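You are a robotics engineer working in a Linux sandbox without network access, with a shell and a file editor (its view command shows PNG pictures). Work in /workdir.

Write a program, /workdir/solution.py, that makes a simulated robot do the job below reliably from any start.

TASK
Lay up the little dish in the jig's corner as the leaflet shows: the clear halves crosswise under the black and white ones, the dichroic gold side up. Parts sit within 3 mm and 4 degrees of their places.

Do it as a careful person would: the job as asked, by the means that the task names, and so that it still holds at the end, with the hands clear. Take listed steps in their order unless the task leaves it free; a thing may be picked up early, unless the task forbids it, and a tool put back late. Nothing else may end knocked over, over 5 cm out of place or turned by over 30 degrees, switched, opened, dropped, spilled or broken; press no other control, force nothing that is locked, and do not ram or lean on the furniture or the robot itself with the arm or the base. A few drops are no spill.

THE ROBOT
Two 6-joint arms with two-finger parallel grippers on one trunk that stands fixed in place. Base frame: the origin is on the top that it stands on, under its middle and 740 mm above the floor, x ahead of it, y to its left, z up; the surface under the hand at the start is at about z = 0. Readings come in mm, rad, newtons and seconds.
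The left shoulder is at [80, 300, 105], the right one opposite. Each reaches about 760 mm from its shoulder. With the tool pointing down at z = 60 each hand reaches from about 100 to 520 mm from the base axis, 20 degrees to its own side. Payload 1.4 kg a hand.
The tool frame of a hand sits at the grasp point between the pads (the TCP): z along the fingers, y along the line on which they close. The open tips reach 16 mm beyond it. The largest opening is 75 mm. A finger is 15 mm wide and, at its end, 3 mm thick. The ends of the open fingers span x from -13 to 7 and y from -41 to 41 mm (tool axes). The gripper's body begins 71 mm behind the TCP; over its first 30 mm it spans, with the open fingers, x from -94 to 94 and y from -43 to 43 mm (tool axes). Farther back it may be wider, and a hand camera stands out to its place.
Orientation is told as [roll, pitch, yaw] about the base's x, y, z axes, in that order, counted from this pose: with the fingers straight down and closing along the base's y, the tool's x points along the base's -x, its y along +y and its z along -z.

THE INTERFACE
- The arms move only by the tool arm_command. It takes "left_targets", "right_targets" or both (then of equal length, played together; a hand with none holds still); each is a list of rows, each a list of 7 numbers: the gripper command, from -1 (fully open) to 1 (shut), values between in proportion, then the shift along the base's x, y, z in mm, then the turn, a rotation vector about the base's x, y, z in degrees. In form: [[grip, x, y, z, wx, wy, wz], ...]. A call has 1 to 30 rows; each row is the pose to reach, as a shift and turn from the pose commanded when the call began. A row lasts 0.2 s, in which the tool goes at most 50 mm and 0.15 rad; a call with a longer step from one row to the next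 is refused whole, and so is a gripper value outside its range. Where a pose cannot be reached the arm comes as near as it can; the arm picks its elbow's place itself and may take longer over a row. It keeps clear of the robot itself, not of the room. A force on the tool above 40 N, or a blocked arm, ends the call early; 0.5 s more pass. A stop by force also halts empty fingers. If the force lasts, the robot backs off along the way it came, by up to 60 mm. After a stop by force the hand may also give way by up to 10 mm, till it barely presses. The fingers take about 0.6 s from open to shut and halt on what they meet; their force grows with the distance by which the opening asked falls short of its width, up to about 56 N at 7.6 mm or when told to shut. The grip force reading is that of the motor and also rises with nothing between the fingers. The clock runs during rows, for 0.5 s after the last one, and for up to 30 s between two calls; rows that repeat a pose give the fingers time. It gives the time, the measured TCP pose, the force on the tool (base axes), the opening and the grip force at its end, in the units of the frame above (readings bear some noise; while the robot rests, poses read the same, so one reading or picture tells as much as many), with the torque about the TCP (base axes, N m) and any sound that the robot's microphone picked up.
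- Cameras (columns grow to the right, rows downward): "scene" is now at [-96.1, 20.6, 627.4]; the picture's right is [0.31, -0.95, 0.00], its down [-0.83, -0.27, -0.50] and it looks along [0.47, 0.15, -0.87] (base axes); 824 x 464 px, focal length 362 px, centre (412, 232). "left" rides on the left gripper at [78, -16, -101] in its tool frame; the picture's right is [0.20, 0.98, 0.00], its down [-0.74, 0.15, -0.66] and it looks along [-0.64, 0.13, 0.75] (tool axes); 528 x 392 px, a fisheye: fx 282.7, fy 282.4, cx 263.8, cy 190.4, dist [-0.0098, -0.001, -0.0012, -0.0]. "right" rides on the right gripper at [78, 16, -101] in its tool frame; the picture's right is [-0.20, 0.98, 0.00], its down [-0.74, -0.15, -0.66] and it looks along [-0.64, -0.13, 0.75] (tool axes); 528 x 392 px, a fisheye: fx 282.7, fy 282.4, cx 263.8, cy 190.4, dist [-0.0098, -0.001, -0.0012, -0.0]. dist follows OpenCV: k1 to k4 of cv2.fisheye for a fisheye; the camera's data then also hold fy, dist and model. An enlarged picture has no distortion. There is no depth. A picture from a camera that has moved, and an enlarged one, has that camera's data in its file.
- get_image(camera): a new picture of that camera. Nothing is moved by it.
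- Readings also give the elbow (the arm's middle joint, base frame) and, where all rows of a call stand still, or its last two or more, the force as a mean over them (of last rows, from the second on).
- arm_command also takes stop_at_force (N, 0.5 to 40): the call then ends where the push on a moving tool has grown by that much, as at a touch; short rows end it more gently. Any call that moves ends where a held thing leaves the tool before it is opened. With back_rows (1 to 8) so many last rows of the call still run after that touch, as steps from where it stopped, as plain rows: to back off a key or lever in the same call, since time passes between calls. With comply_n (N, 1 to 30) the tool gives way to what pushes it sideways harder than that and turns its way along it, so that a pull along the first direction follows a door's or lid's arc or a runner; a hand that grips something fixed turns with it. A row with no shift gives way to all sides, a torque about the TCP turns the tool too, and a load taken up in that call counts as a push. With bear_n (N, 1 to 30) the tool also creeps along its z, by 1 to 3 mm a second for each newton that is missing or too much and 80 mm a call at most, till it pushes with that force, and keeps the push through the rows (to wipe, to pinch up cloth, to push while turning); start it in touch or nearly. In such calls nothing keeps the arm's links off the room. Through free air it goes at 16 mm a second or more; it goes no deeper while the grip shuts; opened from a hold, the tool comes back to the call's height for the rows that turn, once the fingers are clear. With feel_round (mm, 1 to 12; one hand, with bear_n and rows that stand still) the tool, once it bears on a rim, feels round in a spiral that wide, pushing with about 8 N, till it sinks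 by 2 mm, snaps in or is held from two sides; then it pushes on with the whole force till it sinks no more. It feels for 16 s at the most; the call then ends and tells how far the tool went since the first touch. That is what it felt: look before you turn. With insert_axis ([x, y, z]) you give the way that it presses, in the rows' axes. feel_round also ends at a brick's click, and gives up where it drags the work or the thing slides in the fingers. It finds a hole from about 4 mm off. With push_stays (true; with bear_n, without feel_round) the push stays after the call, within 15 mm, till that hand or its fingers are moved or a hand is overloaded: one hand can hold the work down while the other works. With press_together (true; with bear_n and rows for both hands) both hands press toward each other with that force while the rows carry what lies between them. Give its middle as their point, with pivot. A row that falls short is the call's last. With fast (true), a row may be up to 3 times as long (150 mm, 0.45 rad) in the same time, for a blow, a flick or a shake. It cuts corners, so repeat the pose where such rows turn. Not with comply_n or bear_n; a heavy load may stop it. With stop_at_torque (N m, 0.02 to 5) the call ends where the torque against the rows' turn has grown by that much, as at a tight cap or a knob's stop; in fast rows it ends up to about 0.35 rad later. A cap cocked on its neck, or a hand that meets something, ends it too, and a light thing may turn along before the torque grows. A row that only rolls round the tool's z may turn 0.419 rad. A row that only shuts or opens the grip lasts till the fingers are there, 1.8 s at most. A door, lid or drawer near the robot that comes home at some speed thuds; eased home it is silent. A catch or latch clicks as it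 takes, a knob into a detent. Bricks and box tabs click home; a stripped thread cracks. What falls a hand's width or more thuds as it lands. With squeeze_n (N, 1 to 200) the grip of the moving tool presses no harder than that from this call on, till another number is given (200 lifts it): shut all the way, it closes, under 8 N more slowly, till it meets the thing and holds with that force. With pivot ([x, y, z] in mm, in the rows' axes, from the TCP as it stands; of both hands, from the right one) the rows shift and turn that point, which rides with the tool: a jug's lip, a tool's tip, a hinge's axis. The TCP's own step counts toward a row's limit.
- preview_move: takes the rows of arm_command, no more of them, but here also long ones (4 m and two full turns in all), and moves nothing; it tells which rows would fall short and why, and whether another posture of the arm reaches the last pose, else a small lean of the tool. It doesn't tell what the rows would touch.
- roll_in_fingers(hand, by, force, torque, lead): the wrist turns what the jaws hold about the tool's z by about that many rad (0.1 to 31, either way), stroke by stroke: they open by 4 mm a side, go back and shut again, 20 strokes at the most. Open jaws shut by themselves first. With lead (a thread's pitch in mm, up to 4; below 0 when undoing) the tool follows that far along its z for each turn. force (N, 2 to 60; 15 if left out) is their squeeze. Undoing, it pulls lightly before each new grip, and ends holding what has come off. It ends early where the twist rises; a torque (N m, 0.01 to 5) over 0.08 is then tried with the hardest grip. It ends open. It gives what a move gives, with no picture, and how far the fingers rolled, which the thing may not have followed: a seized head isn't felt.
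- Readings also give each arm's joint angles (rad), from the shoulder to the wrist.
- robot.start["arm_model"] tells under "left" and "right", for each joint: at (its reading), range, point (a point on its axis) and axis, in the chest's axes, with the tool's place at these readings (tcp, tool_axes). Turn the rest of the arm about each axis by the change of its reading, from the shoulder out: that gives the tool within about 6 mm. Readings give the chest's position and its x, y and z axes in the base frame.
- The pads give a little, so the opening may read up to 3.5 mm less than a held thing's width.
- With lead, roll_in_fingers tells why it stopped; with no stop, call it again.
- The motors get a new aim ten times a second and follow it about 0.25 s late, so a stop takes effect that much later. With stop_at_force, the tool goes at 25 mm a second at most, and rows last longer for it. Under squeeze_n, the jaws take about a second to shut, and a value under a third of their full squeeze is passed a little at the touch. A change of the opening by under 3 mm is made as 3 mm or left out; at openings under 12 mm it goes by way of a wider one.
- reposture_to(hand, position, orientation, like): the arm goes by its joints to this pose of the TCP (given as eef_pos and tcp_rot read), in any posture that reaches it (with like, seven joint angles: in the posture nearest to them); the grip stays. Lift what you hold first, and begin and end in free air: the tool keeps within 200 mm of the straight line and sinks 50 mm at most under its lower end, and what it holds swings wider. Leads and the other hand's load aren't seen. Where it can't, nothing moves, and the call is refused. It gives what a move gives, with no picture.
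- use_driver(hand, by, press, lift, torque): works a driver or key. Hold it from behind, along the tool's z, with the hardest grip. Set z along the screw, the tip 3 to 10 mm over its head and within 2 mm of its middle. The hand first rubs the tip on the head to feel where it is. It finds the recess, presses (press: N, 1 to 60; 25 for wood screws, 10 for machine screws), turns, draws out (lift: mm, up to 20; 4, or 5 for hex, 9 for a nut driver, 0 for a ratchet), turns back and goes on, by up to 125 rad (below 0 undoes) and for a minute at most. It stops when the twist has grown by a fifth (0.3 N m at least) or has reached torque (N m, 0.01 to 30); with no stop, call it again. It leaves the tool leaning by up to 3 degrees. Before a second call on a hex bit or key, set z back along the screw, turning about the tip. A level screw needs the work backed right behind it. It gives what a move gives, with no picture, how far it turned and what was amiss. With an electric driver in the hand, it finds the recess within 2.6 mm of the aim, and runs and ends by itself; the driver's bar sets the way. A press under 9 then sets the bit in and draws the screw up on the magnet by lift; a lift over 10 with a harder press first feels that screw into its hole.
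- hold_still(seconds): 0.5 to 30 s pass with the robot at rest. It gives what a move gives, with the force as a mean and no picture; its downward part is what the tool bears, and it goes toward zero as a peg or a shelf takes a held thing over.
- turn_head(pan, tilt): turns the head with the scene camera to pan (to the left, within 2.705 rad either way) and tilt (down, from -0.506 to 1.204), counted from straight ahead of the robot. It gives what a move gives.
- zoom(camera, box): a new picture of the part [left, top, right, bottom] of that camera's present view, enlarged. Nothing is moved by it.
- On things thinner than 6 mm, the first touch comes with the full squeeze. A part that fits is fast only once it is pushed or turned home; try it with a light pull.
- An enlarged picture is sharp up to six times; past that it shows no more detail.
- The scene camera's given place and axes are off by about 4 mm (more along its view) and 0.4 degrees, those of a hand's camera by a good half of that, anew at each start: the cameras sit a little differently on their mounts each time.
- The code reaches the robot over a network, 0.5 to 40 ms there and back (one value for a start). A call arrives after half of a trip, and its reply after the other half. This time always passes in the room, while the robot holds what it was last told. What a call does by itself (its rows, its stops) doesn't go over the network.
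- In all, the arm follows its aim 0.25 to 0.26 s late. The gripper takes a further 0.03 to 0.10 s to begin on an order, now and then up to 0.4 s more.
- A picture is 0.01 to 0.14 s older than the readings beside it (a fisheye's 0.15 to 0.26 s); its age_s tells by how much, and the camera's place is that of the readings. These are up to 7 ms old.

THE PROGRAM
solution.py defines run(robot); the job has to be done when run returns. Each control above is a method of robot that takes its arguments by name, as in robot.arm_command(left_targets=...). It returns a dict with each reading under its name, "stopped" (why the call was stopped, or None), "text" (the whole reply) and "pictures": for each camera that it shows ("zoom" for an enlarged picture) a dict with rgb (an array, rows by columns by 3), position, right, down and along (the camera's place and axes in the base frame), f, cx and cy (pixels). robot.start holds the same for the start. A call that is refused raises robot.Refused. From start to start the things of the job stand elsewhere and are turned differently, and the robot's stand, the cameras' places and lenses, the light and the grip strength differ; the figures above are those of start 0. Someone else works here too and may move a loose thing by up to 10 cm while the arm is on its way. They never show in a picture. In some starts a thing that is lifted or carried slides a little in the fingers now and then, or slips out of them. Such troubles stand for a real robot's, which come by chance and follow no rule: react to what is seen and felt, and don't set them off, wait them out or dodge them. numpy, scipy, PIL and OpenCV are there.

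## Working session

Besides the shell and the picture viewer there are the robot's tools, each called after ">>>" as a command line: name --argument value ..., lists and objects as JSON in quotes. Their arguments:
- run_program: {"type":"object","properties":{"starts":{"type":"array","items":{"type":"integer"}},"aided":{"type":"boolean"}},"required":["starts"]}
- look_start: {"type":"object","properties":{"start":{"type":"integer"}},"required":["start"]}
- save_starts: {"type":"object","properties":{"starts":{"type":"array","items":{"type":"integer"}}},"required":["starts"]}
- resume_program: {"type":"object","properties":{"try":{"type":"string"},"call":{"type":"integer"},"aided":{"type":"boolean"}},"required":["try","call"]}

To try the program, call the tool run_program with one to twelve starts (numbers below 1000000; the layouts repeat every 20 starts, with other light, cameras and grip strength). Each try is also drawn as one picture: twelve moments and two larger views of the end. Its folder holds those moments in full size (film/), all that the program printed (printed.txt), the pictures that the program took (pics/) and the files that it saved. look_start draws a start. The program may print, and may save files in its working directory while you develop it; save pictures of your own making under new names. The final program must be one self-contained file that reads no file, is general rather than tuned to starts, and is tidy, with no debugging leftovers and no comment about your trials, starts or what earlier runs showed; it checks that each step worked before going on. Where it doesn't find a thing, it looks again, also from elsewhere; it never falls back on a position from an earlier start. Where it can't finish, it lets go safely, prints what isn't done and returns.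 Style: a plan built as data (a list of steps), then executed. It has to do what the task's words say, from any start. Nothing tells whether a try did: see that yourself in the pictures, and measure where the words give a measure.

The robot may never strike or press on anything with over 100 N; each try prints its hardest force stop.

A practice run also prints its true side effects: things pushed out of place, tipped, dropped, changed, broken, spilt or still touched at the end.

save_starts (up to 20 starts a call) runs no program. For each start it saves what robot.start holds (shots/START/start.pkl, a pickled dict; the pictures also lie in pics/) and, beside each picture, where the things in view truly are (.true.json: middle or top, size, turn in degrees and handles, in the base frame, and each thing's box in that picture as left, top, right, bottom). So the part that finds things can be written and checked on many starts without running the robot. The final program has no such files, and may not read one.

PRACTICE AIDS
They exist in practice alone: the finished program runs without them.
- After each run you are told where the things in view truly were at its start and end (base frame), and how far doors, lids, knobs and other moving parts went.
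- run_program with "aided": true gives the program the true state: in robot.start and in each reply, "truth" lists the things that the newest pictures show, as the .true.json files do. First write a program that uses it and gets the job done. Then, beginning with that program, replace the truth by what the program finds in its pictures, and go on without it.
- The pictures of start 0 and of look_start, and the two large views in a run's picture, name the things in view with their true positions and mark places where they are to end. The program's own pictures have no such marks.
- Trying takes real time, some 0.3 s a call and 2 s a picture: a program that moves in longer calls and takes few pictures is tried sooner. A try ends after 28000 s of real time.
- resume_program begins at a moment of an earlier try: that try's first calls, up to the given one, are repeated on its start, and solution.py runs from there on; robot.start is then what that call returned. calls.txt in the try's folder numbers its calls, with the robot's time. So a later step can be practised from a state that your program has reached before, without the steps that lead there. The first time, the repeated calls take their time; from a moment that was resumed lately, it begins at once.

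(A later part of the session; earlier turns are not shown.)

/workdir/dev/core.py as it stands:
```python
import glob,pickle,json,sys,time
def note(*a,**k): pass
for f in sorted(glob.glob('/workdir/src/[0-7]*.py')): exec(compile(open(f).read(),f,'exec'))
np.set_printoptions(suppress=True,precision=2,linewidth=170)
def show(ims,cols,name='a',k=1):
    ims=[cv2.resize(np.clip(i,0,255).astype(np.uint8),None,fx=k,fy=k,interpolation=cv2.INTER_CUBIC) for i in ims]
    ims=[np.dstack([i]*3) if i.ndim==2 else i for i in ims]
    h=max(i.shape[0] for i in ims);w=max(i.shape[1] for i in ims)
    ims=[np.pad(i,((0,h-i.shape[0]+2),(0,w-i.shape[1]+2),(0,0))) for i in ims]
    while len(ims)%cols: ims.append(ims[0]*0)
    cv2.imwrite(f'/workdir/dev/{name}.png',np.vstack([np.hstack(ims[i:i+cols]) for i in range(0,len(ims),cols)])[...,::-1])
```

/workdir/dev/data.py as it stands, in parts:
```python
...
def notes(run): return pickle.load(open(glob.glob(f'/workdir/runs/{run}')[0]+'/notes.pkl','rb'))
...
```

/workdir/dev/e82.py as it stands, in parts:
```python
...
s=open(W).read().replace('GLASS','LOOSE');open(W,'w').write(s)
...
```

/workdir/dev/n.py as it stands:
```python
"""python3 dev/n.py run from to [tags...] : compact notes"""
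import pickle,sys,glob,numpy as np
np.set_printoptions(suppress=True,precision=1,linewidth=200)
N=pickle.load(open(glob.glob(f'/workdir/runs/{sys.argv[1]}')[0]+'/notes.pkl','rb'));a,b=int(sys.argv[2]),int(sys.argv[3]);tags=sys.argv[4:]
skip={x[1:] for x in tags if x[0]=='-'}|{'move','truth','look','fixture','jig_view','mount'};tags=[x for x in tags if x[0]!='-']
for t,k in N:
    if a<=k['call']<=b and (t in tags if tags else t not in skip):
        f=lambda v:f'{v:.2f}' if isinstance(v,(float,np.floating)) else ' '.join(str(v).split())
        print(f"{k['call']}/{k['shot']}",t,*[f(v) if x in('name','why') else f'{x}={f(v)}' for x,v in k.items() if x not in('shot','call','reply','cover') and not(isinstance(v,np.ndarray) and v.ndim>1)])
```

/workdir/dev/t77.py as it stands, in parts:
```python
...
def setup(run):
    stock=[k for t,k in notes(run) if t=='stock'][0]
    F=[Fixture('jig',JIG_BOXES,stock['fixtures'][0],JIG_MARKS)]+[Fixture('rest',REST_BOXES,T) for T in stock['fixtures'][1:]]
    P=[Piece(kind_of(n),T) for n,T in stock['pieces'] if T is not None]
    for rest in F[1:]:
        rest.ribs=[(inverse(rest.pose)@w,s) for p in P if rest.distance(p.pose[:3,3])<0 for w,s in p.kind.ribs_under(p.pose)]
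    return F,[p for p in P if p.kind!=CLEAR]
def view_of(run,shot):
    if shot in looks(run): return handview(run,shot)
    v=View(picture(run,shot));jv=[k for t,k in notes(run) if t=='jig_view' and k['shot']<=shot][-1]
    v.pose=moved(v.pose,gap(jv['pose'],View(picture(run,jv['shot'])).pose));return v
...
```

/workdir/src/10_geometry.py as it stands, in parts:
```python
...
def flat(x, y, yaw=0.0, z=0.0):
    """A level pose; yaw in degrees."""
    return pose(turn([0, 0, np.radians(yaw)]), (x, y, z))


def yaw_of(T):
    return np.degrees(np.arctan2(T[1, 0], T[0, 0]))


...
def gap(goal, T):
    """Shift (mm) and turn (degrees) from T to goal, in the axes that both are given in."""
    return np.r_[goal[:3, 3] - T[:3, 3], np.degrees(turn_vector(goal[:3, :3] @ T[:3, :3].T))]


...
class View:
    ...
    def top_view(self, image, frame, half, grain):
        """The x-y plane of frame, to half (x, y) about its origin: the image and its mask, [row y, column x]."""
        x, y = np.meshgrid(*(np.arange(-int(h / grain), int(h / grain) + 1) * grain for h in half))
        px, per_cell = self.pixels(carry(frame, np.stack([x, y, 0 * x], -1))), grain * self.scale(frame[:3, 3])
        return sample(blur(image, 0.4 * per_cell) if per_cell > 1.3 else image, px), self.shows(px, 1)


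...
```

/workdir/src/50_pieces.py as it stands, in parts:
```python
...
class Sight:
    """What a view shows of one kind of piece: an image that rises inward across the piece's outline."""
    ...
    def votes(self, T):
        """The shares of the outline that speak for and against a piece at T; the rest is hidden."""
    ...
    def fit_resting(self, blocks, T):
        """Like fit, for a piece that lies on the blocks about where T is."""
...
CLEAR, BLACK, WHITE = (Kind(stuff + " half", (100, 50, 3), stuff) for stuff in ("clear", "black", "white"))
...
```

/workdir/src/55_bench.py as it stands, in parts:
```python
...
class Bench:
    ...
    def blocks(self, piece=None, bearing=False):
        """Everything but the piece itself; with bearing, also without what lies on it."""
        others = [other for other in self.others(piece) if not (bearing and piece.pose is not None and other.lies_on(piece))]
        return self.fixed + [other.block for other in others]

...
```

```bash
cd /workdir && cat dev/t77.py dev/v2.py dev/data.py; ls runs/040_start541/pics | sed -n 1,30p; python3 dev/n.py 040_start541 80 2000 TROUBLE confirm grasp | cut -c1-220
```

```text
exec(open('/workdir/dev/data.py').read())
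new=glass_image
def old(view): return np.log(blur(2 * view.rgb[..., 0] + view.rgb[..., 1], 0.6) + 15)
def setup(run):
    stock=[k for t,k in notes(run) if t=='stock'][0]
    F=[Fixture('jig',JIG_BOXES,stock['fixtures'][0],JIG_MARKS)]+[Fixture('rest',REST_BOXES,T) for T in stock['fixtures'][1:]]
    P=[Piece(kind_of(n),T) for n,T in stock['pieces'] if T is not None]
    for rest in F[1:]:
        rest.ribs=[(inverse(rest.pose)@w,s) for p in P if rest.distance(p.pose[:3,3])<0 for w,s in p.kind.ribs_under(p.pose)]
    return F,[p for p in P if p.kind!=CLEAR]
def view_of(run,shot):
    if shot in looks(run): return handview(run,shot)
    v=View(picture(run,shot));jv=[k for t,k in notes(run) if t=='jig_view' and k['shot']<=shot][-1]
    v.pose=moved(v.pose,gap(jv['pose'],View(picture(run,jv['shot'])).pose));return v
CASES={'026_start252':(32,56,58),'027_start210':(91,92),'028_start327':(43,44,45),'029_start360':(88,91,93,117,119),'029_start364':(31,36,62,85,87),'029_start371':(29,30,31),'033_start436':(27,32,34)}
if __name__=='__main__' and len(sys.argv)==1:
  ims=[]
  for run,shots in CASES.items():
    F,P=setup(run);blocks=[b for f in F for b in f.blocks()]+[p.block for p in P]
    for sh in shots:
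        k=max([k for t,k in notes(run) if t in('confirm','search') and k['shot']==sh and k['name']=='clear half'],key=lambda k:k['pro']-k['contra'])
        v=view_of(run,sh);row=[]
        for cue in (old,new):
            glass_image=cue;s=Sight(v,CLEAR,F,P);U=s.fit_resting(blocks,k['pose']);row+=[np.round(s.votes(U),2),gap(U,k['pose']).round(1)[[0,1,5]]]
        print(run,sh,'hand' if v.fisheye is not None else 'head',*row)
        T=flat(*k['pose'][:2,3],yaw_of(k['pose']),k['pose'][2,3]);t,seen=s.view.top_view(s.image.astype(np.float32),T,(70,45),.6)
        im=(np.clip(128+(t-np.median(t))*400,0,255)*(.6+.4*seen))[::-1];im=np.dstack([im]*3).astype(np.uint8).copy();cv2.putText(im,f'{run[-3:]}:{sh}',(3,14),0,.45,(255,255,0),1);ims.append(im)
  show(ims,5)
"""shows shots: python3 dev/v2.py run shot... (or run:shot)"""
exec(open('/workdir/dev/data.py').read())
ims=[];run=None
for a in sys.argv[1:]:
    if not a.isdigit(): run=a;continue
    im=picture(run,int(a))['rgb'];k=440/im.shape[1];ims.append(label(cv2.resize(im,None,fx=k,fy=k,interpolation=cv2.INTER_AREA).astype(float),a))
show(ims,3 if len(ims)>4 else 2)
exec(open('/workdir/dev/core.py').read())
import os,functools
@functools.lru_cache(None)
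def notes(run): return pickle.load(open(glob.glob(f'/workdir/runs/{run}')[0]+'/notes.pkl','rb'))
@functools.lru_cache(None)
def files(run): return sorted([f for f in glob.glob(f'/workdir/runs/{run}/pics/*.png') if not os.path.basename(f).startswith('000')],key=lambda f:int(os.path.basename(f).split('_')[0]))
def picture(run,shot):
    f=files(run)[shot-1];d=json.load(open(f[:-4]+'.json'));d['rgb']=cv2.imread(f)[...,::-1].copy();return d
def looks(run): return {k['shot']:k for t,k in notes(run) if t=='look'}
def truth(run,shot): return ([k['things'] for t,k in notes(run) if t=='truth' and k['shot']==shot]+[[]])[0]
def handview(run,shot):
    k=looks(run)[shot];v=View(picture(run,shot));v.pose=k['tips']@k['mount'];v.k=k
    parts=[PALM]+[finger(k['opening'],side,sec) for side in(-1,1) for sec in(FINGER[:2],FINGER[1:])]
    return v.without(v.covered([carry(k['tips'],p) for p in parts],4))
def label(im,t):
    im=np.clip(im*(170/np.percentile(im,85)),0,255).astype(np.uint8).copy();cv2.putText(im,str(t),(5,20),0,.6,(255,255,0),2);return im
def tpose(x): 
    T=flat(*x['centre'][:2],x['yaw']+(90 if x['size'][1]>x['size'][0] else 0),x['foot_top_z'][0]);return T
def true_frame(run,F,kind):
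    """maps the true base frame to mine, by way of a fixture"""
    if kind=='jig':
        J=F;x0=min((390,340),key=lambda v:abs(v-J[0,3]));y0=round(J[1,3]/50)*50
        return J@inverse(flat(x0,y0,-90))
    rs=[x for t,k in notes(run) if t=='truth' for x in k['things'] if 'rest' in x['name'] and norm(np.array(x['centre'][:2])-F[:2,3])<30]
    return pose(position=(*(F[:2,3]-rs[0]['centre'][:2]),0)) if rs else np.eye(4)
def reg(run,shot,J,kind='jig'):
    fx=Fixture(kind,JIG_BOXES,J,JIG_MARKS) if kind=='jig' else Fixture(kind,REST_BOXES,J)
    v=View(picture(run,shot));x,c,n,sh=fx.match(v,lambda y:inverse(J)@moved(v.pose,y),spread([4]*3,[.4]*3),(8,4,3,3),1.6);v.pose=moved(v.pose,x);return v
KINDS={'clear':CLEAR,'black':BLACK,'white':WHITE,'broad':BROAD,'slim':SLIM,'oblong':OBLONG,'square':SQUARE,'pebble':PEBBLE}
def kind_of(name): return next((v for k,v in KINDS.items() if k in name and 'rest' not in name),None)
def fixtures(run):
    F=[]
    for t,k in notes(run):
        if t=='fixture' and k['count']>80 and k['share']>.2:
            if k['name']=='jig': F.append(Fixture('jig',JIG_BOXES,flat(*k['at'],k['yaw'])@flat(-58.95,58.95),JIG_MARKS))
            else: F.append(Fixture('rest',REST_BOXES,flat(*k['at'],k['yaw'])))
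    out=[]
    for f in F:
        if all(norm(f.centre-g.centre)>100 for g in out): out.append(f)
    return out[:3]
def err(T,U,kind):
    return np.r_[T[:3,3]-U[:3,3],0 if kind.is_round else wrap(yaw_of(T)-yaw_of(U),kind.period),tilt_of(T)]
@functools.lru_cache(None)
def world(run):
    F=fixtures(run);things=[x for t,k in notes(run) if t=='truth' for x in k['things']]
    for f in F[1:]:
        G=true_frame(run,f.pose,'rest');seen={}
        for x in things:
            kd=kind_of(x['name'])
            if kd and x['foot_top_z'][0]==19 and x['tilt']==0 and f.distance(np.array(x['centre']))<0:
                same=seen.setdefault(kd,[])
                if len(same)<(2 if kd in(CLEAR,PEBBLE) else 1) and all(norm(T[:2,3]-(G@tpose(x))[:2,3])>40 for T in same): same.append(G@tpose(x))
        f.ribs=[(inverse(f.pose)@w,s) for kd,Ts in seen.items() for T in Ts for w,s in kd.ribs_under(T)]
    return F
def blank_of(run):
    k=[k for t,k in notes(run) if t=='first' and k['name']=='jig']
    return reg(run,k[0]['shot'] if k else 4,world(run)[0].pose)
def truth_pose(x,G):
    kd=kind_of(x['name']);T=G@tpose(x);T[2,3]=sum(x['foot_top_z'])/2-kd.size[2]/2;return T
def anyview(run,shot):
    if shot in looks(run): return handview(run,shot)
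    v=View(picture(run,shot));jv=[k for t,k in notes(run) if t=='jig_view' and k['shot']==shot]
    if jv: v.pose=jv[0]['pose']
    return v
def enhanced(v,T,half=(85,60),g=.5):
    im,seen=v.top_view(np.log(v.rgb[...,0]+6),T,half,g);return (np.clip(128+(blur(im,.7)-blur(im,10))*900,0,255)*(.5+.5*seen))[::-1]
000_left.json
000_left.png
000_right.json
000_right.png
000_scene.json
000_scene.png
002_left.json
002_left.png
005_right.json
005_right.png
006_scene.json
006_scene.png
007_zoom.json
007_zoom.png
008_zoom.json
008_zoom.png
009_zoom.json
009_zoom.png
010_zoom.json
010_zoom.png
011_scene.json
011_scene.png
012_zoom.json
012_zoom.png
013_zoom.json
013_zoom.png
014_zoom.json
014_zoom.png
015_zoom.json
015_zoom.png
102/57 grasp clear half side=left shift=0 angle=0 gap=8.00 lean=0 risk=0 foot=-1.60 at=[319. 279.8 19. ] to=[347.3 35.9 12. ]
106/58 confirm clear half pro=0.42 contra=0.32 d=[-4.2 0.2 -0. -0.1 -0. 0.4]
106/58 TROUBLE the clear half isn't where it was
170/93 grasp clear half side=left shift=0 angle=0 gap=8.00 lean=0 risk=0 foot=-1.60 at=[319.3 279.8 19. ] to=[347.3 35.9 12. ]
173/94 confirm clear half pro=0.35 contra=0.40 d=[-4.6 0.4 0. -0. -0. -0.3]
173/94 TROUBLE the clear half isn't where it was
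236/129 grasp clear half side=left shift=0 angle=0 gap=8.00 lean=0 risk=0 foot=-1.60 at=[319.2 279.8 19. ] to=[347.3 35.9 12. ]
239/130 confirm clear half pro=0.29 contra=0.44 d=[0. 0. 0. 0. 0. 0.]
239/130 TROUBLE the clear half isn't where it was
302/165 grasp clear half side=left shift=0 angle=0 gap=8.00 lean=0 risk=0 foot=-1.60 at=[319.3 279.8 19. ] to=[347.3 35.9 12. ]
306/166 confirm clear half pro=0.37 contra=0.39 d=[-4.4 0.1 -0. -0. -0. -0. ]
306/166 TROUBLE the clear half isn't where it was
369/201 grasp clear half side=left shift=0 angle=0 gap=8.00 lean=0 risk=0 foot=-1.60 at=[319.3 279.7 19. ] to=[347.3 35.9 12. ]
372/202 confirm clear half pro=0.29 contra=0.46 d=[-2.1 1. 0. -0. -0. 0.7]
372/202 TROUBLE the clear half isn't where it was
435/237 grasp clear half side=left shift=0 angle=0 gap=8.00 lean=0 risk=0 foot=-1.60 at=[319.3 279.6 19. ] to=[347.3 35.9 12. ]
439/238 confirm clear half pro=0.33 contra=0.41 d=[0. 0. 0. 0. 0. 0.]
439/238 TROUBLE the clear half isn't where it was
502/273 grasp clear half side=left shift=0 angle=0 gap=8.00 lean=0 risk=0 foot=-1.60 at=[319.3 279.9 19. ] to=[347.3 35.9 12. ]
505/274 confirm clear half pro=0.32 contra=0.43 d=[-1.3 0.3 0. -0. -0. -1.1]
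505/274 TROUBLE the clear half isn't where it was
568/309 grasp clear half side=left shift=0 angle=0 gap=8.00 lean=0 risk=0 foot=-1.60 at=[319.3 279.8 19. ] to=[347.3 35.9 12. ]
571/310 confirm clear half pro=0.32 contra=0.43 d=[0. 0. 0. 0. 0. 0.]
571/310 TROUBLE the clear half isn't where it was
634/345 grasp clear half side=left shift=0 angle=0 gap=8.00 lean=0 risk=0 foot=-1.60 at=[319.2 279.8 19. ] to=[347.3 35.9 12. ]
638/346 confirm clear half pro=0.38 contra=0.35 d=[0. 0. 0. 0. 0. 0.]
638/346 TROUBLE the clear half isn't where it was
```

```bash
cd /workdir && cat > dev/t80.py <<'EOF'
import sys
_a=sys.argv; sys.argv=['x','y']
exec(open('/workdir/dev/t77.py').read())
run='040_start541'
F,P=setup(run);blocks=[b for f in F for b in f.blocks()]+[p.block for p in P]
ims=[]
for sh in (22,58,94):
    k=[k for t,k in notes(run) if t=='confirm' and k['shot']==sh][0]
    T0=[k for t,k in notes(run) if t=='stock'][0]['pieces'][0][1]
    v=view_of(run,sh)
    T=flat(*T0[:2,3],yaw_of(T0),T0[2,3])
    rgb,seen=v.top_view(v.rgb,T,(70,45),.4)
    ims.append(np.clip(rgb[::-1]*1.2,0,255).astype(np.uint8))
    for cue in (old,new):
        glass_image=cue;s=Sight(v,CLEAR,F,P);U=s.fit_resting(blocks,T0);print(sh,cue is new,np.round(s.votes(U),2),np.round(s.votes(T0),2),gap(U,T0).round(1))
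        t,seen=s.view.top_view(s.image.astype(np.float32),T,(70,45),.4)
        im=(np.clip(128+(t-np.median(t))*400,0,255)*(.6+.4*seen))[::-1];ims.append(np.dstack([im]*3).astype(np.uint8).copy())
show(ims,3)
print([ (x['name'],x['centre'],x['yaw']) for t,k in notes(run) if t=='truth' for x in k['things']][:20])
EOF
python3 dev/t80.py
```

```text
22 False [0.67 0.08] [0.67 0.06] [-0.1  0.1  0.  -0.1  0.  -0.8]
22 True [0.36 0.39] [0.29 0.45] [-0.2 -1.1 -0.  -0.1 -0.   1. ]
58 False [0.72 0.02] [0.73 0.01] [-0.2  0.1  0.  -0.   0.  -0.2]
58 True [0.43 0.32] [0.3  0.44] [-4.   0.4 -0.  -0.1 -0.   0.5]
94 False [0.73 0.02] [0.73 0.02] [-0.2  0.3  0.  -0.  -0.   0.2]
94 True [0.36 0.39] [0.21 0.54] [-4.2  0.7 -0.  -0.1 -0.  -0.5]
[('clear glass half', [318.0, 377.0, 21.0], -84.0), ('clear glass half', [327.0, 287.0, 21.0], -84.0), ('black glass half', [337.0, 198.0, 21.0], -84.0), ('white glass half', [281.0, -171.0, 21.0], -66.0), ('broad dichroic bar', [342.0, -234.0, 21.0], -66.0), ('slim dichroic bar', [287.0, -259.0, 21.0], -66.0), ('dichroic oblong', [371.0, -298.0, 21.0], -66.0), ('little dichroic square', [316.0, -322.0, 21.0], -66.0), ('turquoise frit pebble', [394.0, -349.0, 23.0], -66.0), ('turquoise frit pebble', [339.0, -373.0, 23.0], -66.0), ('ribbed offcut rest', [322.0, -263.0, 10.0], -66.0), ('ribbed sheet rest', [327.0, 287.0, 10.0], -84.0), ('sealed aqua frit jar', [630.0, -370.0, 48.0], -102.0), ('sealed ivory frit jar', [660.0, -470.0, 48.0], -82.0), ('lay-up leaflet', [607.0, 8.0, 133.0], -106.0), ('clear glass half', [318.0, 377.0, 21.0], -84.0), ('clear glass half', [327.0, 287.0, 21.0], -84.0), ('black glass half', [337.0, 198.0, 21.0], -84.0), ('white glass half', [281.0, -171.0, 21.0], -66.0), ('broad dichroic bar', [342.0, -234.0, 21.0], -66.0)]
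```

View /workdir/dev/a.png

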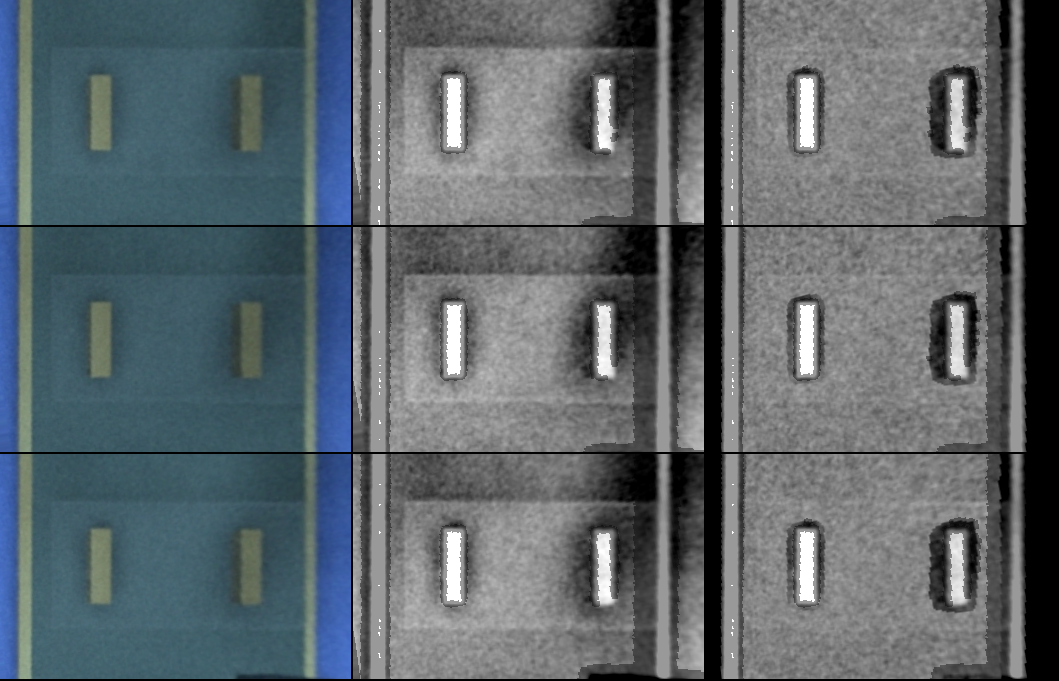

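```bash
cd /workdir && grep -n "def blueness" -A6 src/*.py; grep -n "blueness\|glass_image" src/*.py | cut -c1-200; grep -n "def covered" -A14 src/10_geometry.py; sed -n 1,45p src/20_fixtures.py
```

```text
src/10_geometry.py:86:def blueness(rgb):
src/10_geometry.py-87-    return (rgb[..., 2] - (rgb[..., 0] + rgb[..., 1]) / 2) / (rgb.sum(-1) + 30)
src/10_geometry.py-88-
src/10_geometry.py-89-
src/10_geometry.py-90-def ramp(value, low, high):
src/10_geometry.py-91-    return np.clip((value - low) / (high - low), 0, 1)
src/10_geometry.py-92-
src/10_geometry.py:86:def blueness(rgb):
src/20_fixtures.py:102:        off_table = -300 * ramp(blueness(blur(view.rgb, 1)), 0.04, 0.12).astype(np.float32)
src/25_survey.py:8:    blue = blueness(rgb)
src/25_survey.py:84:    middle, blue = pose(position=jig.centre), blueness(blur(view.rgb, 2))
src/50_pieces.py:110:def glass_image(view):
src/50_pieces.py:114:    table = cv2.erode((blueness(blur(view.rgb, 1)) > 0.07).astype(np.uint8), np.ones((5, 5))) > 0
src/50_pieces.py:123:        table = blueness(blur(view.rgb, 2)) > 0.07
src/50_pieces.py:130:            "clear": (glass_image(view), 0.03, 2, grey > 0),
src/50_pieces.py:148:            self.image = self.image - sample(glass_image(blank), blank.pixels(view.spots(PAPER_TOP)))
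src/55_bench.py:124:        bare = cv2.morphologyEx(((blueness(rgb) > 0.07) & seen).astype(np.uint8), cv2.MORPH_CLOSE, np.ones((7, 7)))  # small pieces aside
136:    def covered(self, bodies, margin, camera=None):
137-        """The mask of convex bodies, each given by its corners, with a margin in pixels."""
138-        mask = np.zeros(self.free.shape, np.uint8)
139-        for corners in bodies:
140-            i, j = np.triu_indices(len(corners), 1)
141-            points = np.vstack([corners[i] + t * (corners[j] - corners[i]) for t in (0, 0.25, 0.5, 0.75, 1)])
142-            hull = cv2.convexHull(np.clip(self.pixels(points, camera), -5000, 5000).round().astype(np.int32))
143-            cv2.fillConvexPoly(mask, hull, 1)
144-            cv2.polylines(mask, [hull], True, 1, 2 * margin + 1)
145-        return mask > 0
146-
147-    def without(self, mask):
148-        view = copy(self)
149-        view.free = self.free & ~mask
150-        return view
# ---------------------------------------------------------------- the jig and the rests

# Red less blue of each stuff, roughly: it tells which way an edge between two of them rises.
TABLE, WOOD, PAPER, METAL, MAT = -70, 75, 45, 0, 1
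PAPER_TOP, FENCE_TOP, MAT_TOP, RIB_TOP = 12.0, 17.4, 12.0, 19.0
REST_BOXES = [((-135, -62, 0.5), (135, 62, MAT_TOP - 0.2), WOOD), ((-130, -57, MAT_TOP - 0.2), (130, 57, MAT_TOP), MAT)]
# The jig's origin is the fence's inner corner; x runs along one fence, -y along the other.
JIG_BOXES = [((-24.6, -142.5, 0.5), (142.5, 24.6, PAPER_TOP - 0.2), WOOD),
             ((0, -140, PAPER_TOP - 0.2), (140, 0, PAPER_TOP), PAPER),
             ((-21.7, 0, PAPER_TOP - 0.2), (120.5, 21.7, FENCE_TOP), METAL),
             ((-21.7, -120.5, PAPER_TOP - 0.2), (0, 0, FENCE_TOP), METAL)]
JIG_LINES = [((100.8, 0), (100.8, -100.8)), ((0, -100.8), (100.8, -100.8))]
JIG_SCREWS = [(-10.6, 10.6, 17.9), (105.5, 10.6, 17.9), (-10.6, -105.5, 17.9), (132.5, 12.7, 12.3), (-12.7, -132.5, 12.3)]
SCREW_RADIUS = 2.9


def along(a, b, z, spacing=3.0):
    """Points on a level line, each followed by the line's direction."""
    a, b = np.array(a, float), np.array(b, float)
    n = max(2, int(norm(b - a) / spacing))
    return [(*(a + (b - a) * (k + 0.5) / n), z, *((b - a) / norm(b - a)), 0) for k in range(n)]


def around(centre, radius, n):
    """Points on a level circle, each followed by the circle's direction."""
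    angles = np.arange(n) * 2 * np.pi / n
    return [(*(centre + radius * np.array([c, s, 0])), -s, c, 0) for c, s in zip(np.cos(angles), np.sin(angles))]


def round_rectangle(low, high, z, spacing=3.0):
    ring = [low[:2], (high[0], low[1]), high[:2], (low[0], high[1]), low[:2]]
    return [p for a, b in zip(ring, ring[1:]) for p in along(a, b, z, spacing)]


JIG_MARKS = ([p for a, b in JIG_LINES for p in along(a, b, PAPER_TOP)]
             + [p for screw in JIG_SCREWS for p in around(screw, SCREW_RADIUS, 12)])


class Fixture:
    """The jig or a rest: boxes whose edges are matched to a picture."""

    def __init__(self, name, boxes, where, marks=()):
        self.name, self.pose = name, where
        self.low, self.high, self.stuff = (np.array(v, float) for v in zip(*boxes))
        self.edges = np.array([p for low, high in zip(self.low, self.high)
```

```bash
cd /workdir && python3 dev/n.py 040_start559 0 3000 TROUBLE grasp state pushed shove | cut -c1-230 | tail -45; echo; sed -n 195,266p src/55_bench.py; sed -n 276,335p src/60_work.py
```

```text
35/21 state errors=[]
35/21 grasp clear half side=left shift=0 angle=0 gap=8.00 lean=0 risk=0 foot=-1.60 at=[275.1 411.1 19. ] to=[350. 143.3 12. ]
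66/30 state errors=[('cle', 5.8, 8.0, 0.2)]
75/33 pushed clear half side=left way=8.01 tips=12.56 want=43.78 got=43.40 yielded=2.26
86/36 pushed clear half side=left way=5.79 tips=11.31 want=37.32 got=37.30 yielded=3.84
91/37 state errors=[('cle', 0.0, 0.0, 0.0)]
91/37 grasp clear half side=left shift=0 angle=0 gap=8.00 lean=0 risk=0 foot=-1.60 at=[303.6 496.7 19. ] to=[300. 143.5 12. ]
105/40 TROUBLE the clear half slipped out of the fingers
170/75 state errors=[('cle', 0.0, 0.0, 0.0)]
170/75 grasp clear half side=left shift=0 angle=0 gap=8.00 lean=0 risk=0 foot=-1.60 at=[307.5 324.1 18.3] to=[300. 143.5 12. ]
213/88 state errors=[('cle', 0.0, 0.0, 0.0), ('cle', 4.5, 9.2, 0.7)]
221/91 pushed clear half side=left way=9.24 tips=11.21 want=46.46 got=46.10 yielded=2.47
232/94 pushed clear half side=left way=4.52 tips=13.45 want=35.81 got=35.30 yielded=1.60
237/95 state errors=[('cle', 0.0, 0.0, 0.0), ('cle', 0.0, 0.0, 0.0)]
237/95 grasp black half side=left shift=0 angle=0 gap=8.00 lean=0 risk=0 foot=-1.60 at=[246. 325.8 19. ] to=[328.1 165.4 15. ]
250/98 TROUBLE the black half slipped out of the fingers
260/104 state errors=[('cle', 0.0, 0.0, 0.0), ('cle', 0.0, 0.0, 0.0)]
260/104 grasp black half side=left shift=15 angle=0 gap=8.00 lean=0 risk=0 foot=0.50 at=[273.2 272.6 11.9] to=[328.1 165.4 15. ]
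291/112 state errors=[('cle', 0.0, 0.0, 0.0), ('cle', 0.0, 0.0, 0.0), ('bla', 8.8, 7.4, 0.8)]
304/116 pushed black half side=left way=8.84 tips=15.59 want=46.95 got=46.40 yielded=1.55
317/119 pushed black half side=left way=7.37 tips=12.05 want=43.70 got=43.90 yielded=2.90
322/120 state errors=[('cle', 0.0, 0.0, 0.0), ('cle', 0.0, 0.0, 0.0), ('bla', 0.0, 0.0, 0.2)]
322/120 grasp white half side=left shift=0 angle=0 gap=8.00 lean=0 risk=0 foot=-1.60 at=[169.2 -10.7 19. ] to=[327.9 115.4 15. ]
339/124 TROUBLE the white half slipped out of the fingers
350/130 state errors=[('cle', 0.0, 0.0, 0.0), ('cle', 0.0, 0.0, 0.0), ('bla', 0.0, 0.0, 0.1)]
350/130 grasp white half side=left shift=0 angle=0 gap=8.00 lean=0 risk=0 foot=-1.60 at=[169.4 -11.7 19. ] to=[327.9 115.4 15. ]
367/134 TROUBLE the white half slipped out of the fingers
376/139 state errors=[('cle', 0.0, 0.0, 0.0), ('cle', 0.0, 0.0, 0.0), ('bla', 0.0, 0.0, 0.2)]
376/139 grasp white half side=right shift=0 angle=0 gap=8.00 lean=16 risk=0 foot=0.50 at=[282.1 73.8 13. ] to=[327.9 115.4 15. ]
419/151 TROUBLE out of reach
419/151 TROUBLE out of reach
419/151 TROUBLE out of reach
419/151 TROUBLE out of reach
419/151 TROUBLE out of reach
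419/151 TROUBLE out of reach
419/151 TROUBLE out of reach
419/151 TROUBLE out of reach
419/151 TROUBLE out of reach
419/151 TROUBLE out of reach

    def search(self, piece, sight, near, radius, turns=90, doubt=0.3):
        """Whether the piece shows within radius of near, with so much doubt at most; its pose is then set."""
        T, pro, contra = next(self.candidates(piece, sight, near, radius, turns), (near, 0.0, 1.0))
        shows = pro > GLIMPSE and contra < (min(0.55, 2 * doubt) if piece.kind == CLEAR else doubt) * pro
        if piece.kind == CLEAR:  # other pieces hide much of it; in the corner the fences do too
            cornered = sight.blank and abs(T[2, 3] - PAPER_TOP) < 1
            shows = shows or pro > max(0.07 if cornered else FAINT, 5 * contra)
        if shows:
            piece.kind, piece.pose = sight.kind, T
        return shows

    def _rest_views(self, viewer):
        ends = [carry(rest.pose, (x, 0, RIB_TOP)) for rest in self.fixtures[1:] for x in (-62, 62)]
        return [(viewer, end, 90) for end in sorted(ends, key=lambda p: -abs(p[1]))]

    def sweep(self, wanted, views):
        """Looks for pieces (each with the ways it may lie) in one view (viewer, centre, half its width) after the other,
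        till all are plain to see. For those that never are, the best glimpse will do."""
        glimpses = {piece: [] for piece in sorted(wanted, key=lambda piece: piece.kind == CLEAR)}
        for viewer, centre, half in views:
            with suppress(Trouble):
                view = glimpses and viewer(centre, half)
                for piece, seen in list(glimpses.items()):
                    for kind in wanted[piece]:
                        sight = Sight(view, kind, self.fixtures, self.others(piece))
                        for T, pro, contra in islice(self.candidates(piece, sight, pose(position=centre), half - 5), 3):
                            belied = sum(kind == wrong.kind and norm(gap(T, wrong.pose)[:2]) < 15 for wrong in self.belied)
                            if pro > FAINT:
                                seen.append((pro - 2 * contra - 0.35 * belied - 0.1 * bool(kind.overturn), view, kind, T))
                    seen[:] = sorted(seen, key=lambda glimpse: -glimpse[0])[:10]
                    if seen and seen[0][0] > PLAIN:
                        piece.kind, piece.pose = glimpses.pop(piece)[0][2:]
        for piece, seen in glimpses.items():
            if not any(self.search(piece, Sight(view, kind, self.fixtures, self.others(piece)), T, 10, 12) for _, view, kind, T in seen):
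                piece.pose = None

    def locate(self, piece):
        """Looks for a piece where it was last, then all over the table, with the head and with a hand."""
        last = (self.jig.centre if piece.pose is None else piece.pose[:3, 3]) * [1, 1, 0] + [0, 0, 14]
        spots = sorted(box_corners((190, 360, 500), range(-595, 596, 170), (14,)), key=lambda p: norm(p - last))
        tiles = [(self.head_view, spot, 130) for spot in spots]
        self.sweep({piece: POSTURES[piece.kind.name]}, [(self.head_view, last, 90), *tiles[:4], (self.hand_view, last, 110),
                                                        *tiles[4:], *self._rest_views(self.hand_view)])

    def inspect(self):
        """Looks at the jig and measures the pieces in it, the upper ones first."""
        view = self.jig_view()
        for piece in sorted(self.others(None), key=lambda p: -p.pose[2, 3]):
            if self.in_jig(piece):
                sight = self.sight(piece, view, self.blank)
                if piece.kind == CLEAR and any(other.lies_on(piece) for other in self.others(piece)):
                    if sight.votes(piece.pose)[1] < 0.2:  # too little of it shows to measure it
                        continue
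                if not (self.confirm(piece, sight) or self.search(piece, sight, piece.pose, 110)):
                    self.locate(piece)

    def bare_round(self, points, piece):
        """How far the bare table reaches round each point; the piece itself doesn't count."""
        reach = [norm(points[..., :2] - other.pose[:2, 3]) - np.hypot(*other.kind.size[:2]) / 2 for other in self.others(piece)]
        return np.min([read_chart(self.bare, points), *reach], 0)

    def spots_on_rests(self, piece):
        """Places on the rests' mats with room for a piece."""
        spots = np.vstack([carry(rest.pose, footprint(220, 70, 10)) for rest in self.fixtures[1:]]) + [0, 0, MAT_TOP]
        area = spots[:, None] + footprint(*[np.hypot(*piece.kind.size[:2]) + 12] * 2)
        return spots[np.abs(height_map(self.blocks(), area) - MAT_TOP).max(1) < 0.1]

    def spots_on_table(self, piece, spacing=12):
        """Places on the bare table near a fixture with room for a piece and the fingers."""
        spots, radius = footprint(400, 1000, spacing) + (300, 0, 0), np.hypot(*piece.kind.size[:2]) / 2
        near = np.min([fixture.distance(spots) for fixture in self.fixtures], 0) < radius + 70
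        return spots[near & (self.bare_round(spots, piece) > radius + 20)]

    def measure_load(self, arm, view):
        """Sees how the piece sits in the fingers: it can slide along them and swing about their closing line."""
        load = arm.load
        sight, axes = self.bench.sight(load.piece, view), np.kron(np.eye(2), load.held[:3, :3].T)
        swing, twist = (4, 0.5) if load.piece.kind.is_half else (0.01, 0.01) if load.piece.kind.is_round else (1, 1)
        T = sight.fit(arm.pose @ load.held, axes @ spread(4, 0.7, 0.5, 0.3, swing, twist) @ axes.T)
        pro, contra = sight.votes(T)
        note("load", name=load.piece.kind.name, pro=pro, contra=contra, d=gap(inverse(arm.pose) @ T, load.held))  #DEV
        if pro > 0.06 and contra < 0.4 * pro:
            load.held = inverse(arm.pose) @ T

    def lay(self, grasp):
        arm, load = grasp.arm, grasp.arm.load

        def goal():
            """Neither the piece nor the fingertips quite touch: fingers that rub would drag the glass below."""
            hand = grasp.target @ inverse(load.held)
            return raised(hand, max(1.0, 2 + grasp.target[2, 3] - lowest(hand, load.width)))

        if grasp.is_short:
            arm.go(raised(arm.pose, 2.5), tries=1)
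        else:
            self.measure_load(arm, self.approach(arm, goal(), 30))
            self.steer(arm, lambda: raised(goal(), 8), 2.5, (-3, 3), lambda view: self.measure_load(arm, view))
        in_jig = self.bench.jig.distance(grasp.target[:3, 3]) < 0
        self.steer(arm, goal, 0.8 if in_jig and not load.piece.kind.is_half else 1.5, (-0.8, 1.2))
        self.release(arm)

    def release(self, arm):
        load, T = arm.load, arm.pose @ arm.load.held
        load.piece.pose = load.piece.kind.settled(self.bench.blocks(load.piece), *T[:2, 3], yaw_of(T))
        arm.load = None
        arm.set_grip(max(13, load.width + 2 * RELEASE_GAP))
        note("released", name=load.piece.kind.name, at=(inverse(self.bench.jig.pose) @ T)[:3, 3], tips=arm.pose[2, 3])  #DEV
        arm.go(raised(arm.pose, 14), tries=1, stride=5)

    def topple(self, grasp):
        """Stands the held piece on its end, nearly upright, and lets go on the move: it falls on its other face."""
        arm, piece = grasp.arm, grasp.arm.load.piece
        hand = raised(grasp.target, -carry(grasp.target, piece.kind.shape)[:, 2].min()) @ inverse(arm.load.held)
        arm.rise(75)
        self.approach(arm, hand, 75 - hand[2, 3])
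        arm.go(raised(hand, 25))
        self.bench.look(arm)
        arm.go(raised(hand, 4), tries=1, stride=6)
        arm.touch_down()
        note("topple", tips=arm.pose[:3, 3], want=hand[:3, 3], tilt=tilt_of(arm.pose), strain=arm.strain)  #DEV
        if globals().get("PEEK"): arm.picture()  #DEV
        back = flat(0, 0, yaw_of(hand) + 180)
        piece.pose = flat(*(hand[:3, 3] + carry(back, TOPPLE_WAY[1]))[:2])
        arm.open_on_the_way([pose(position=carry(back, way)) @ arm.pose for way in TOPPLE_WAY])
        self.bench.locate(piece)

    def carry_piece(self, piece, grasp):
        self.pick(piece, grasp)
        try:
            (self.topple if tilt_of(grasp.target) > 45 else self.lay)(grasp)
        except Trouble:
            if grasp.arm.holds(grasp.width):  # a slip says nothing against the way it was tried
```

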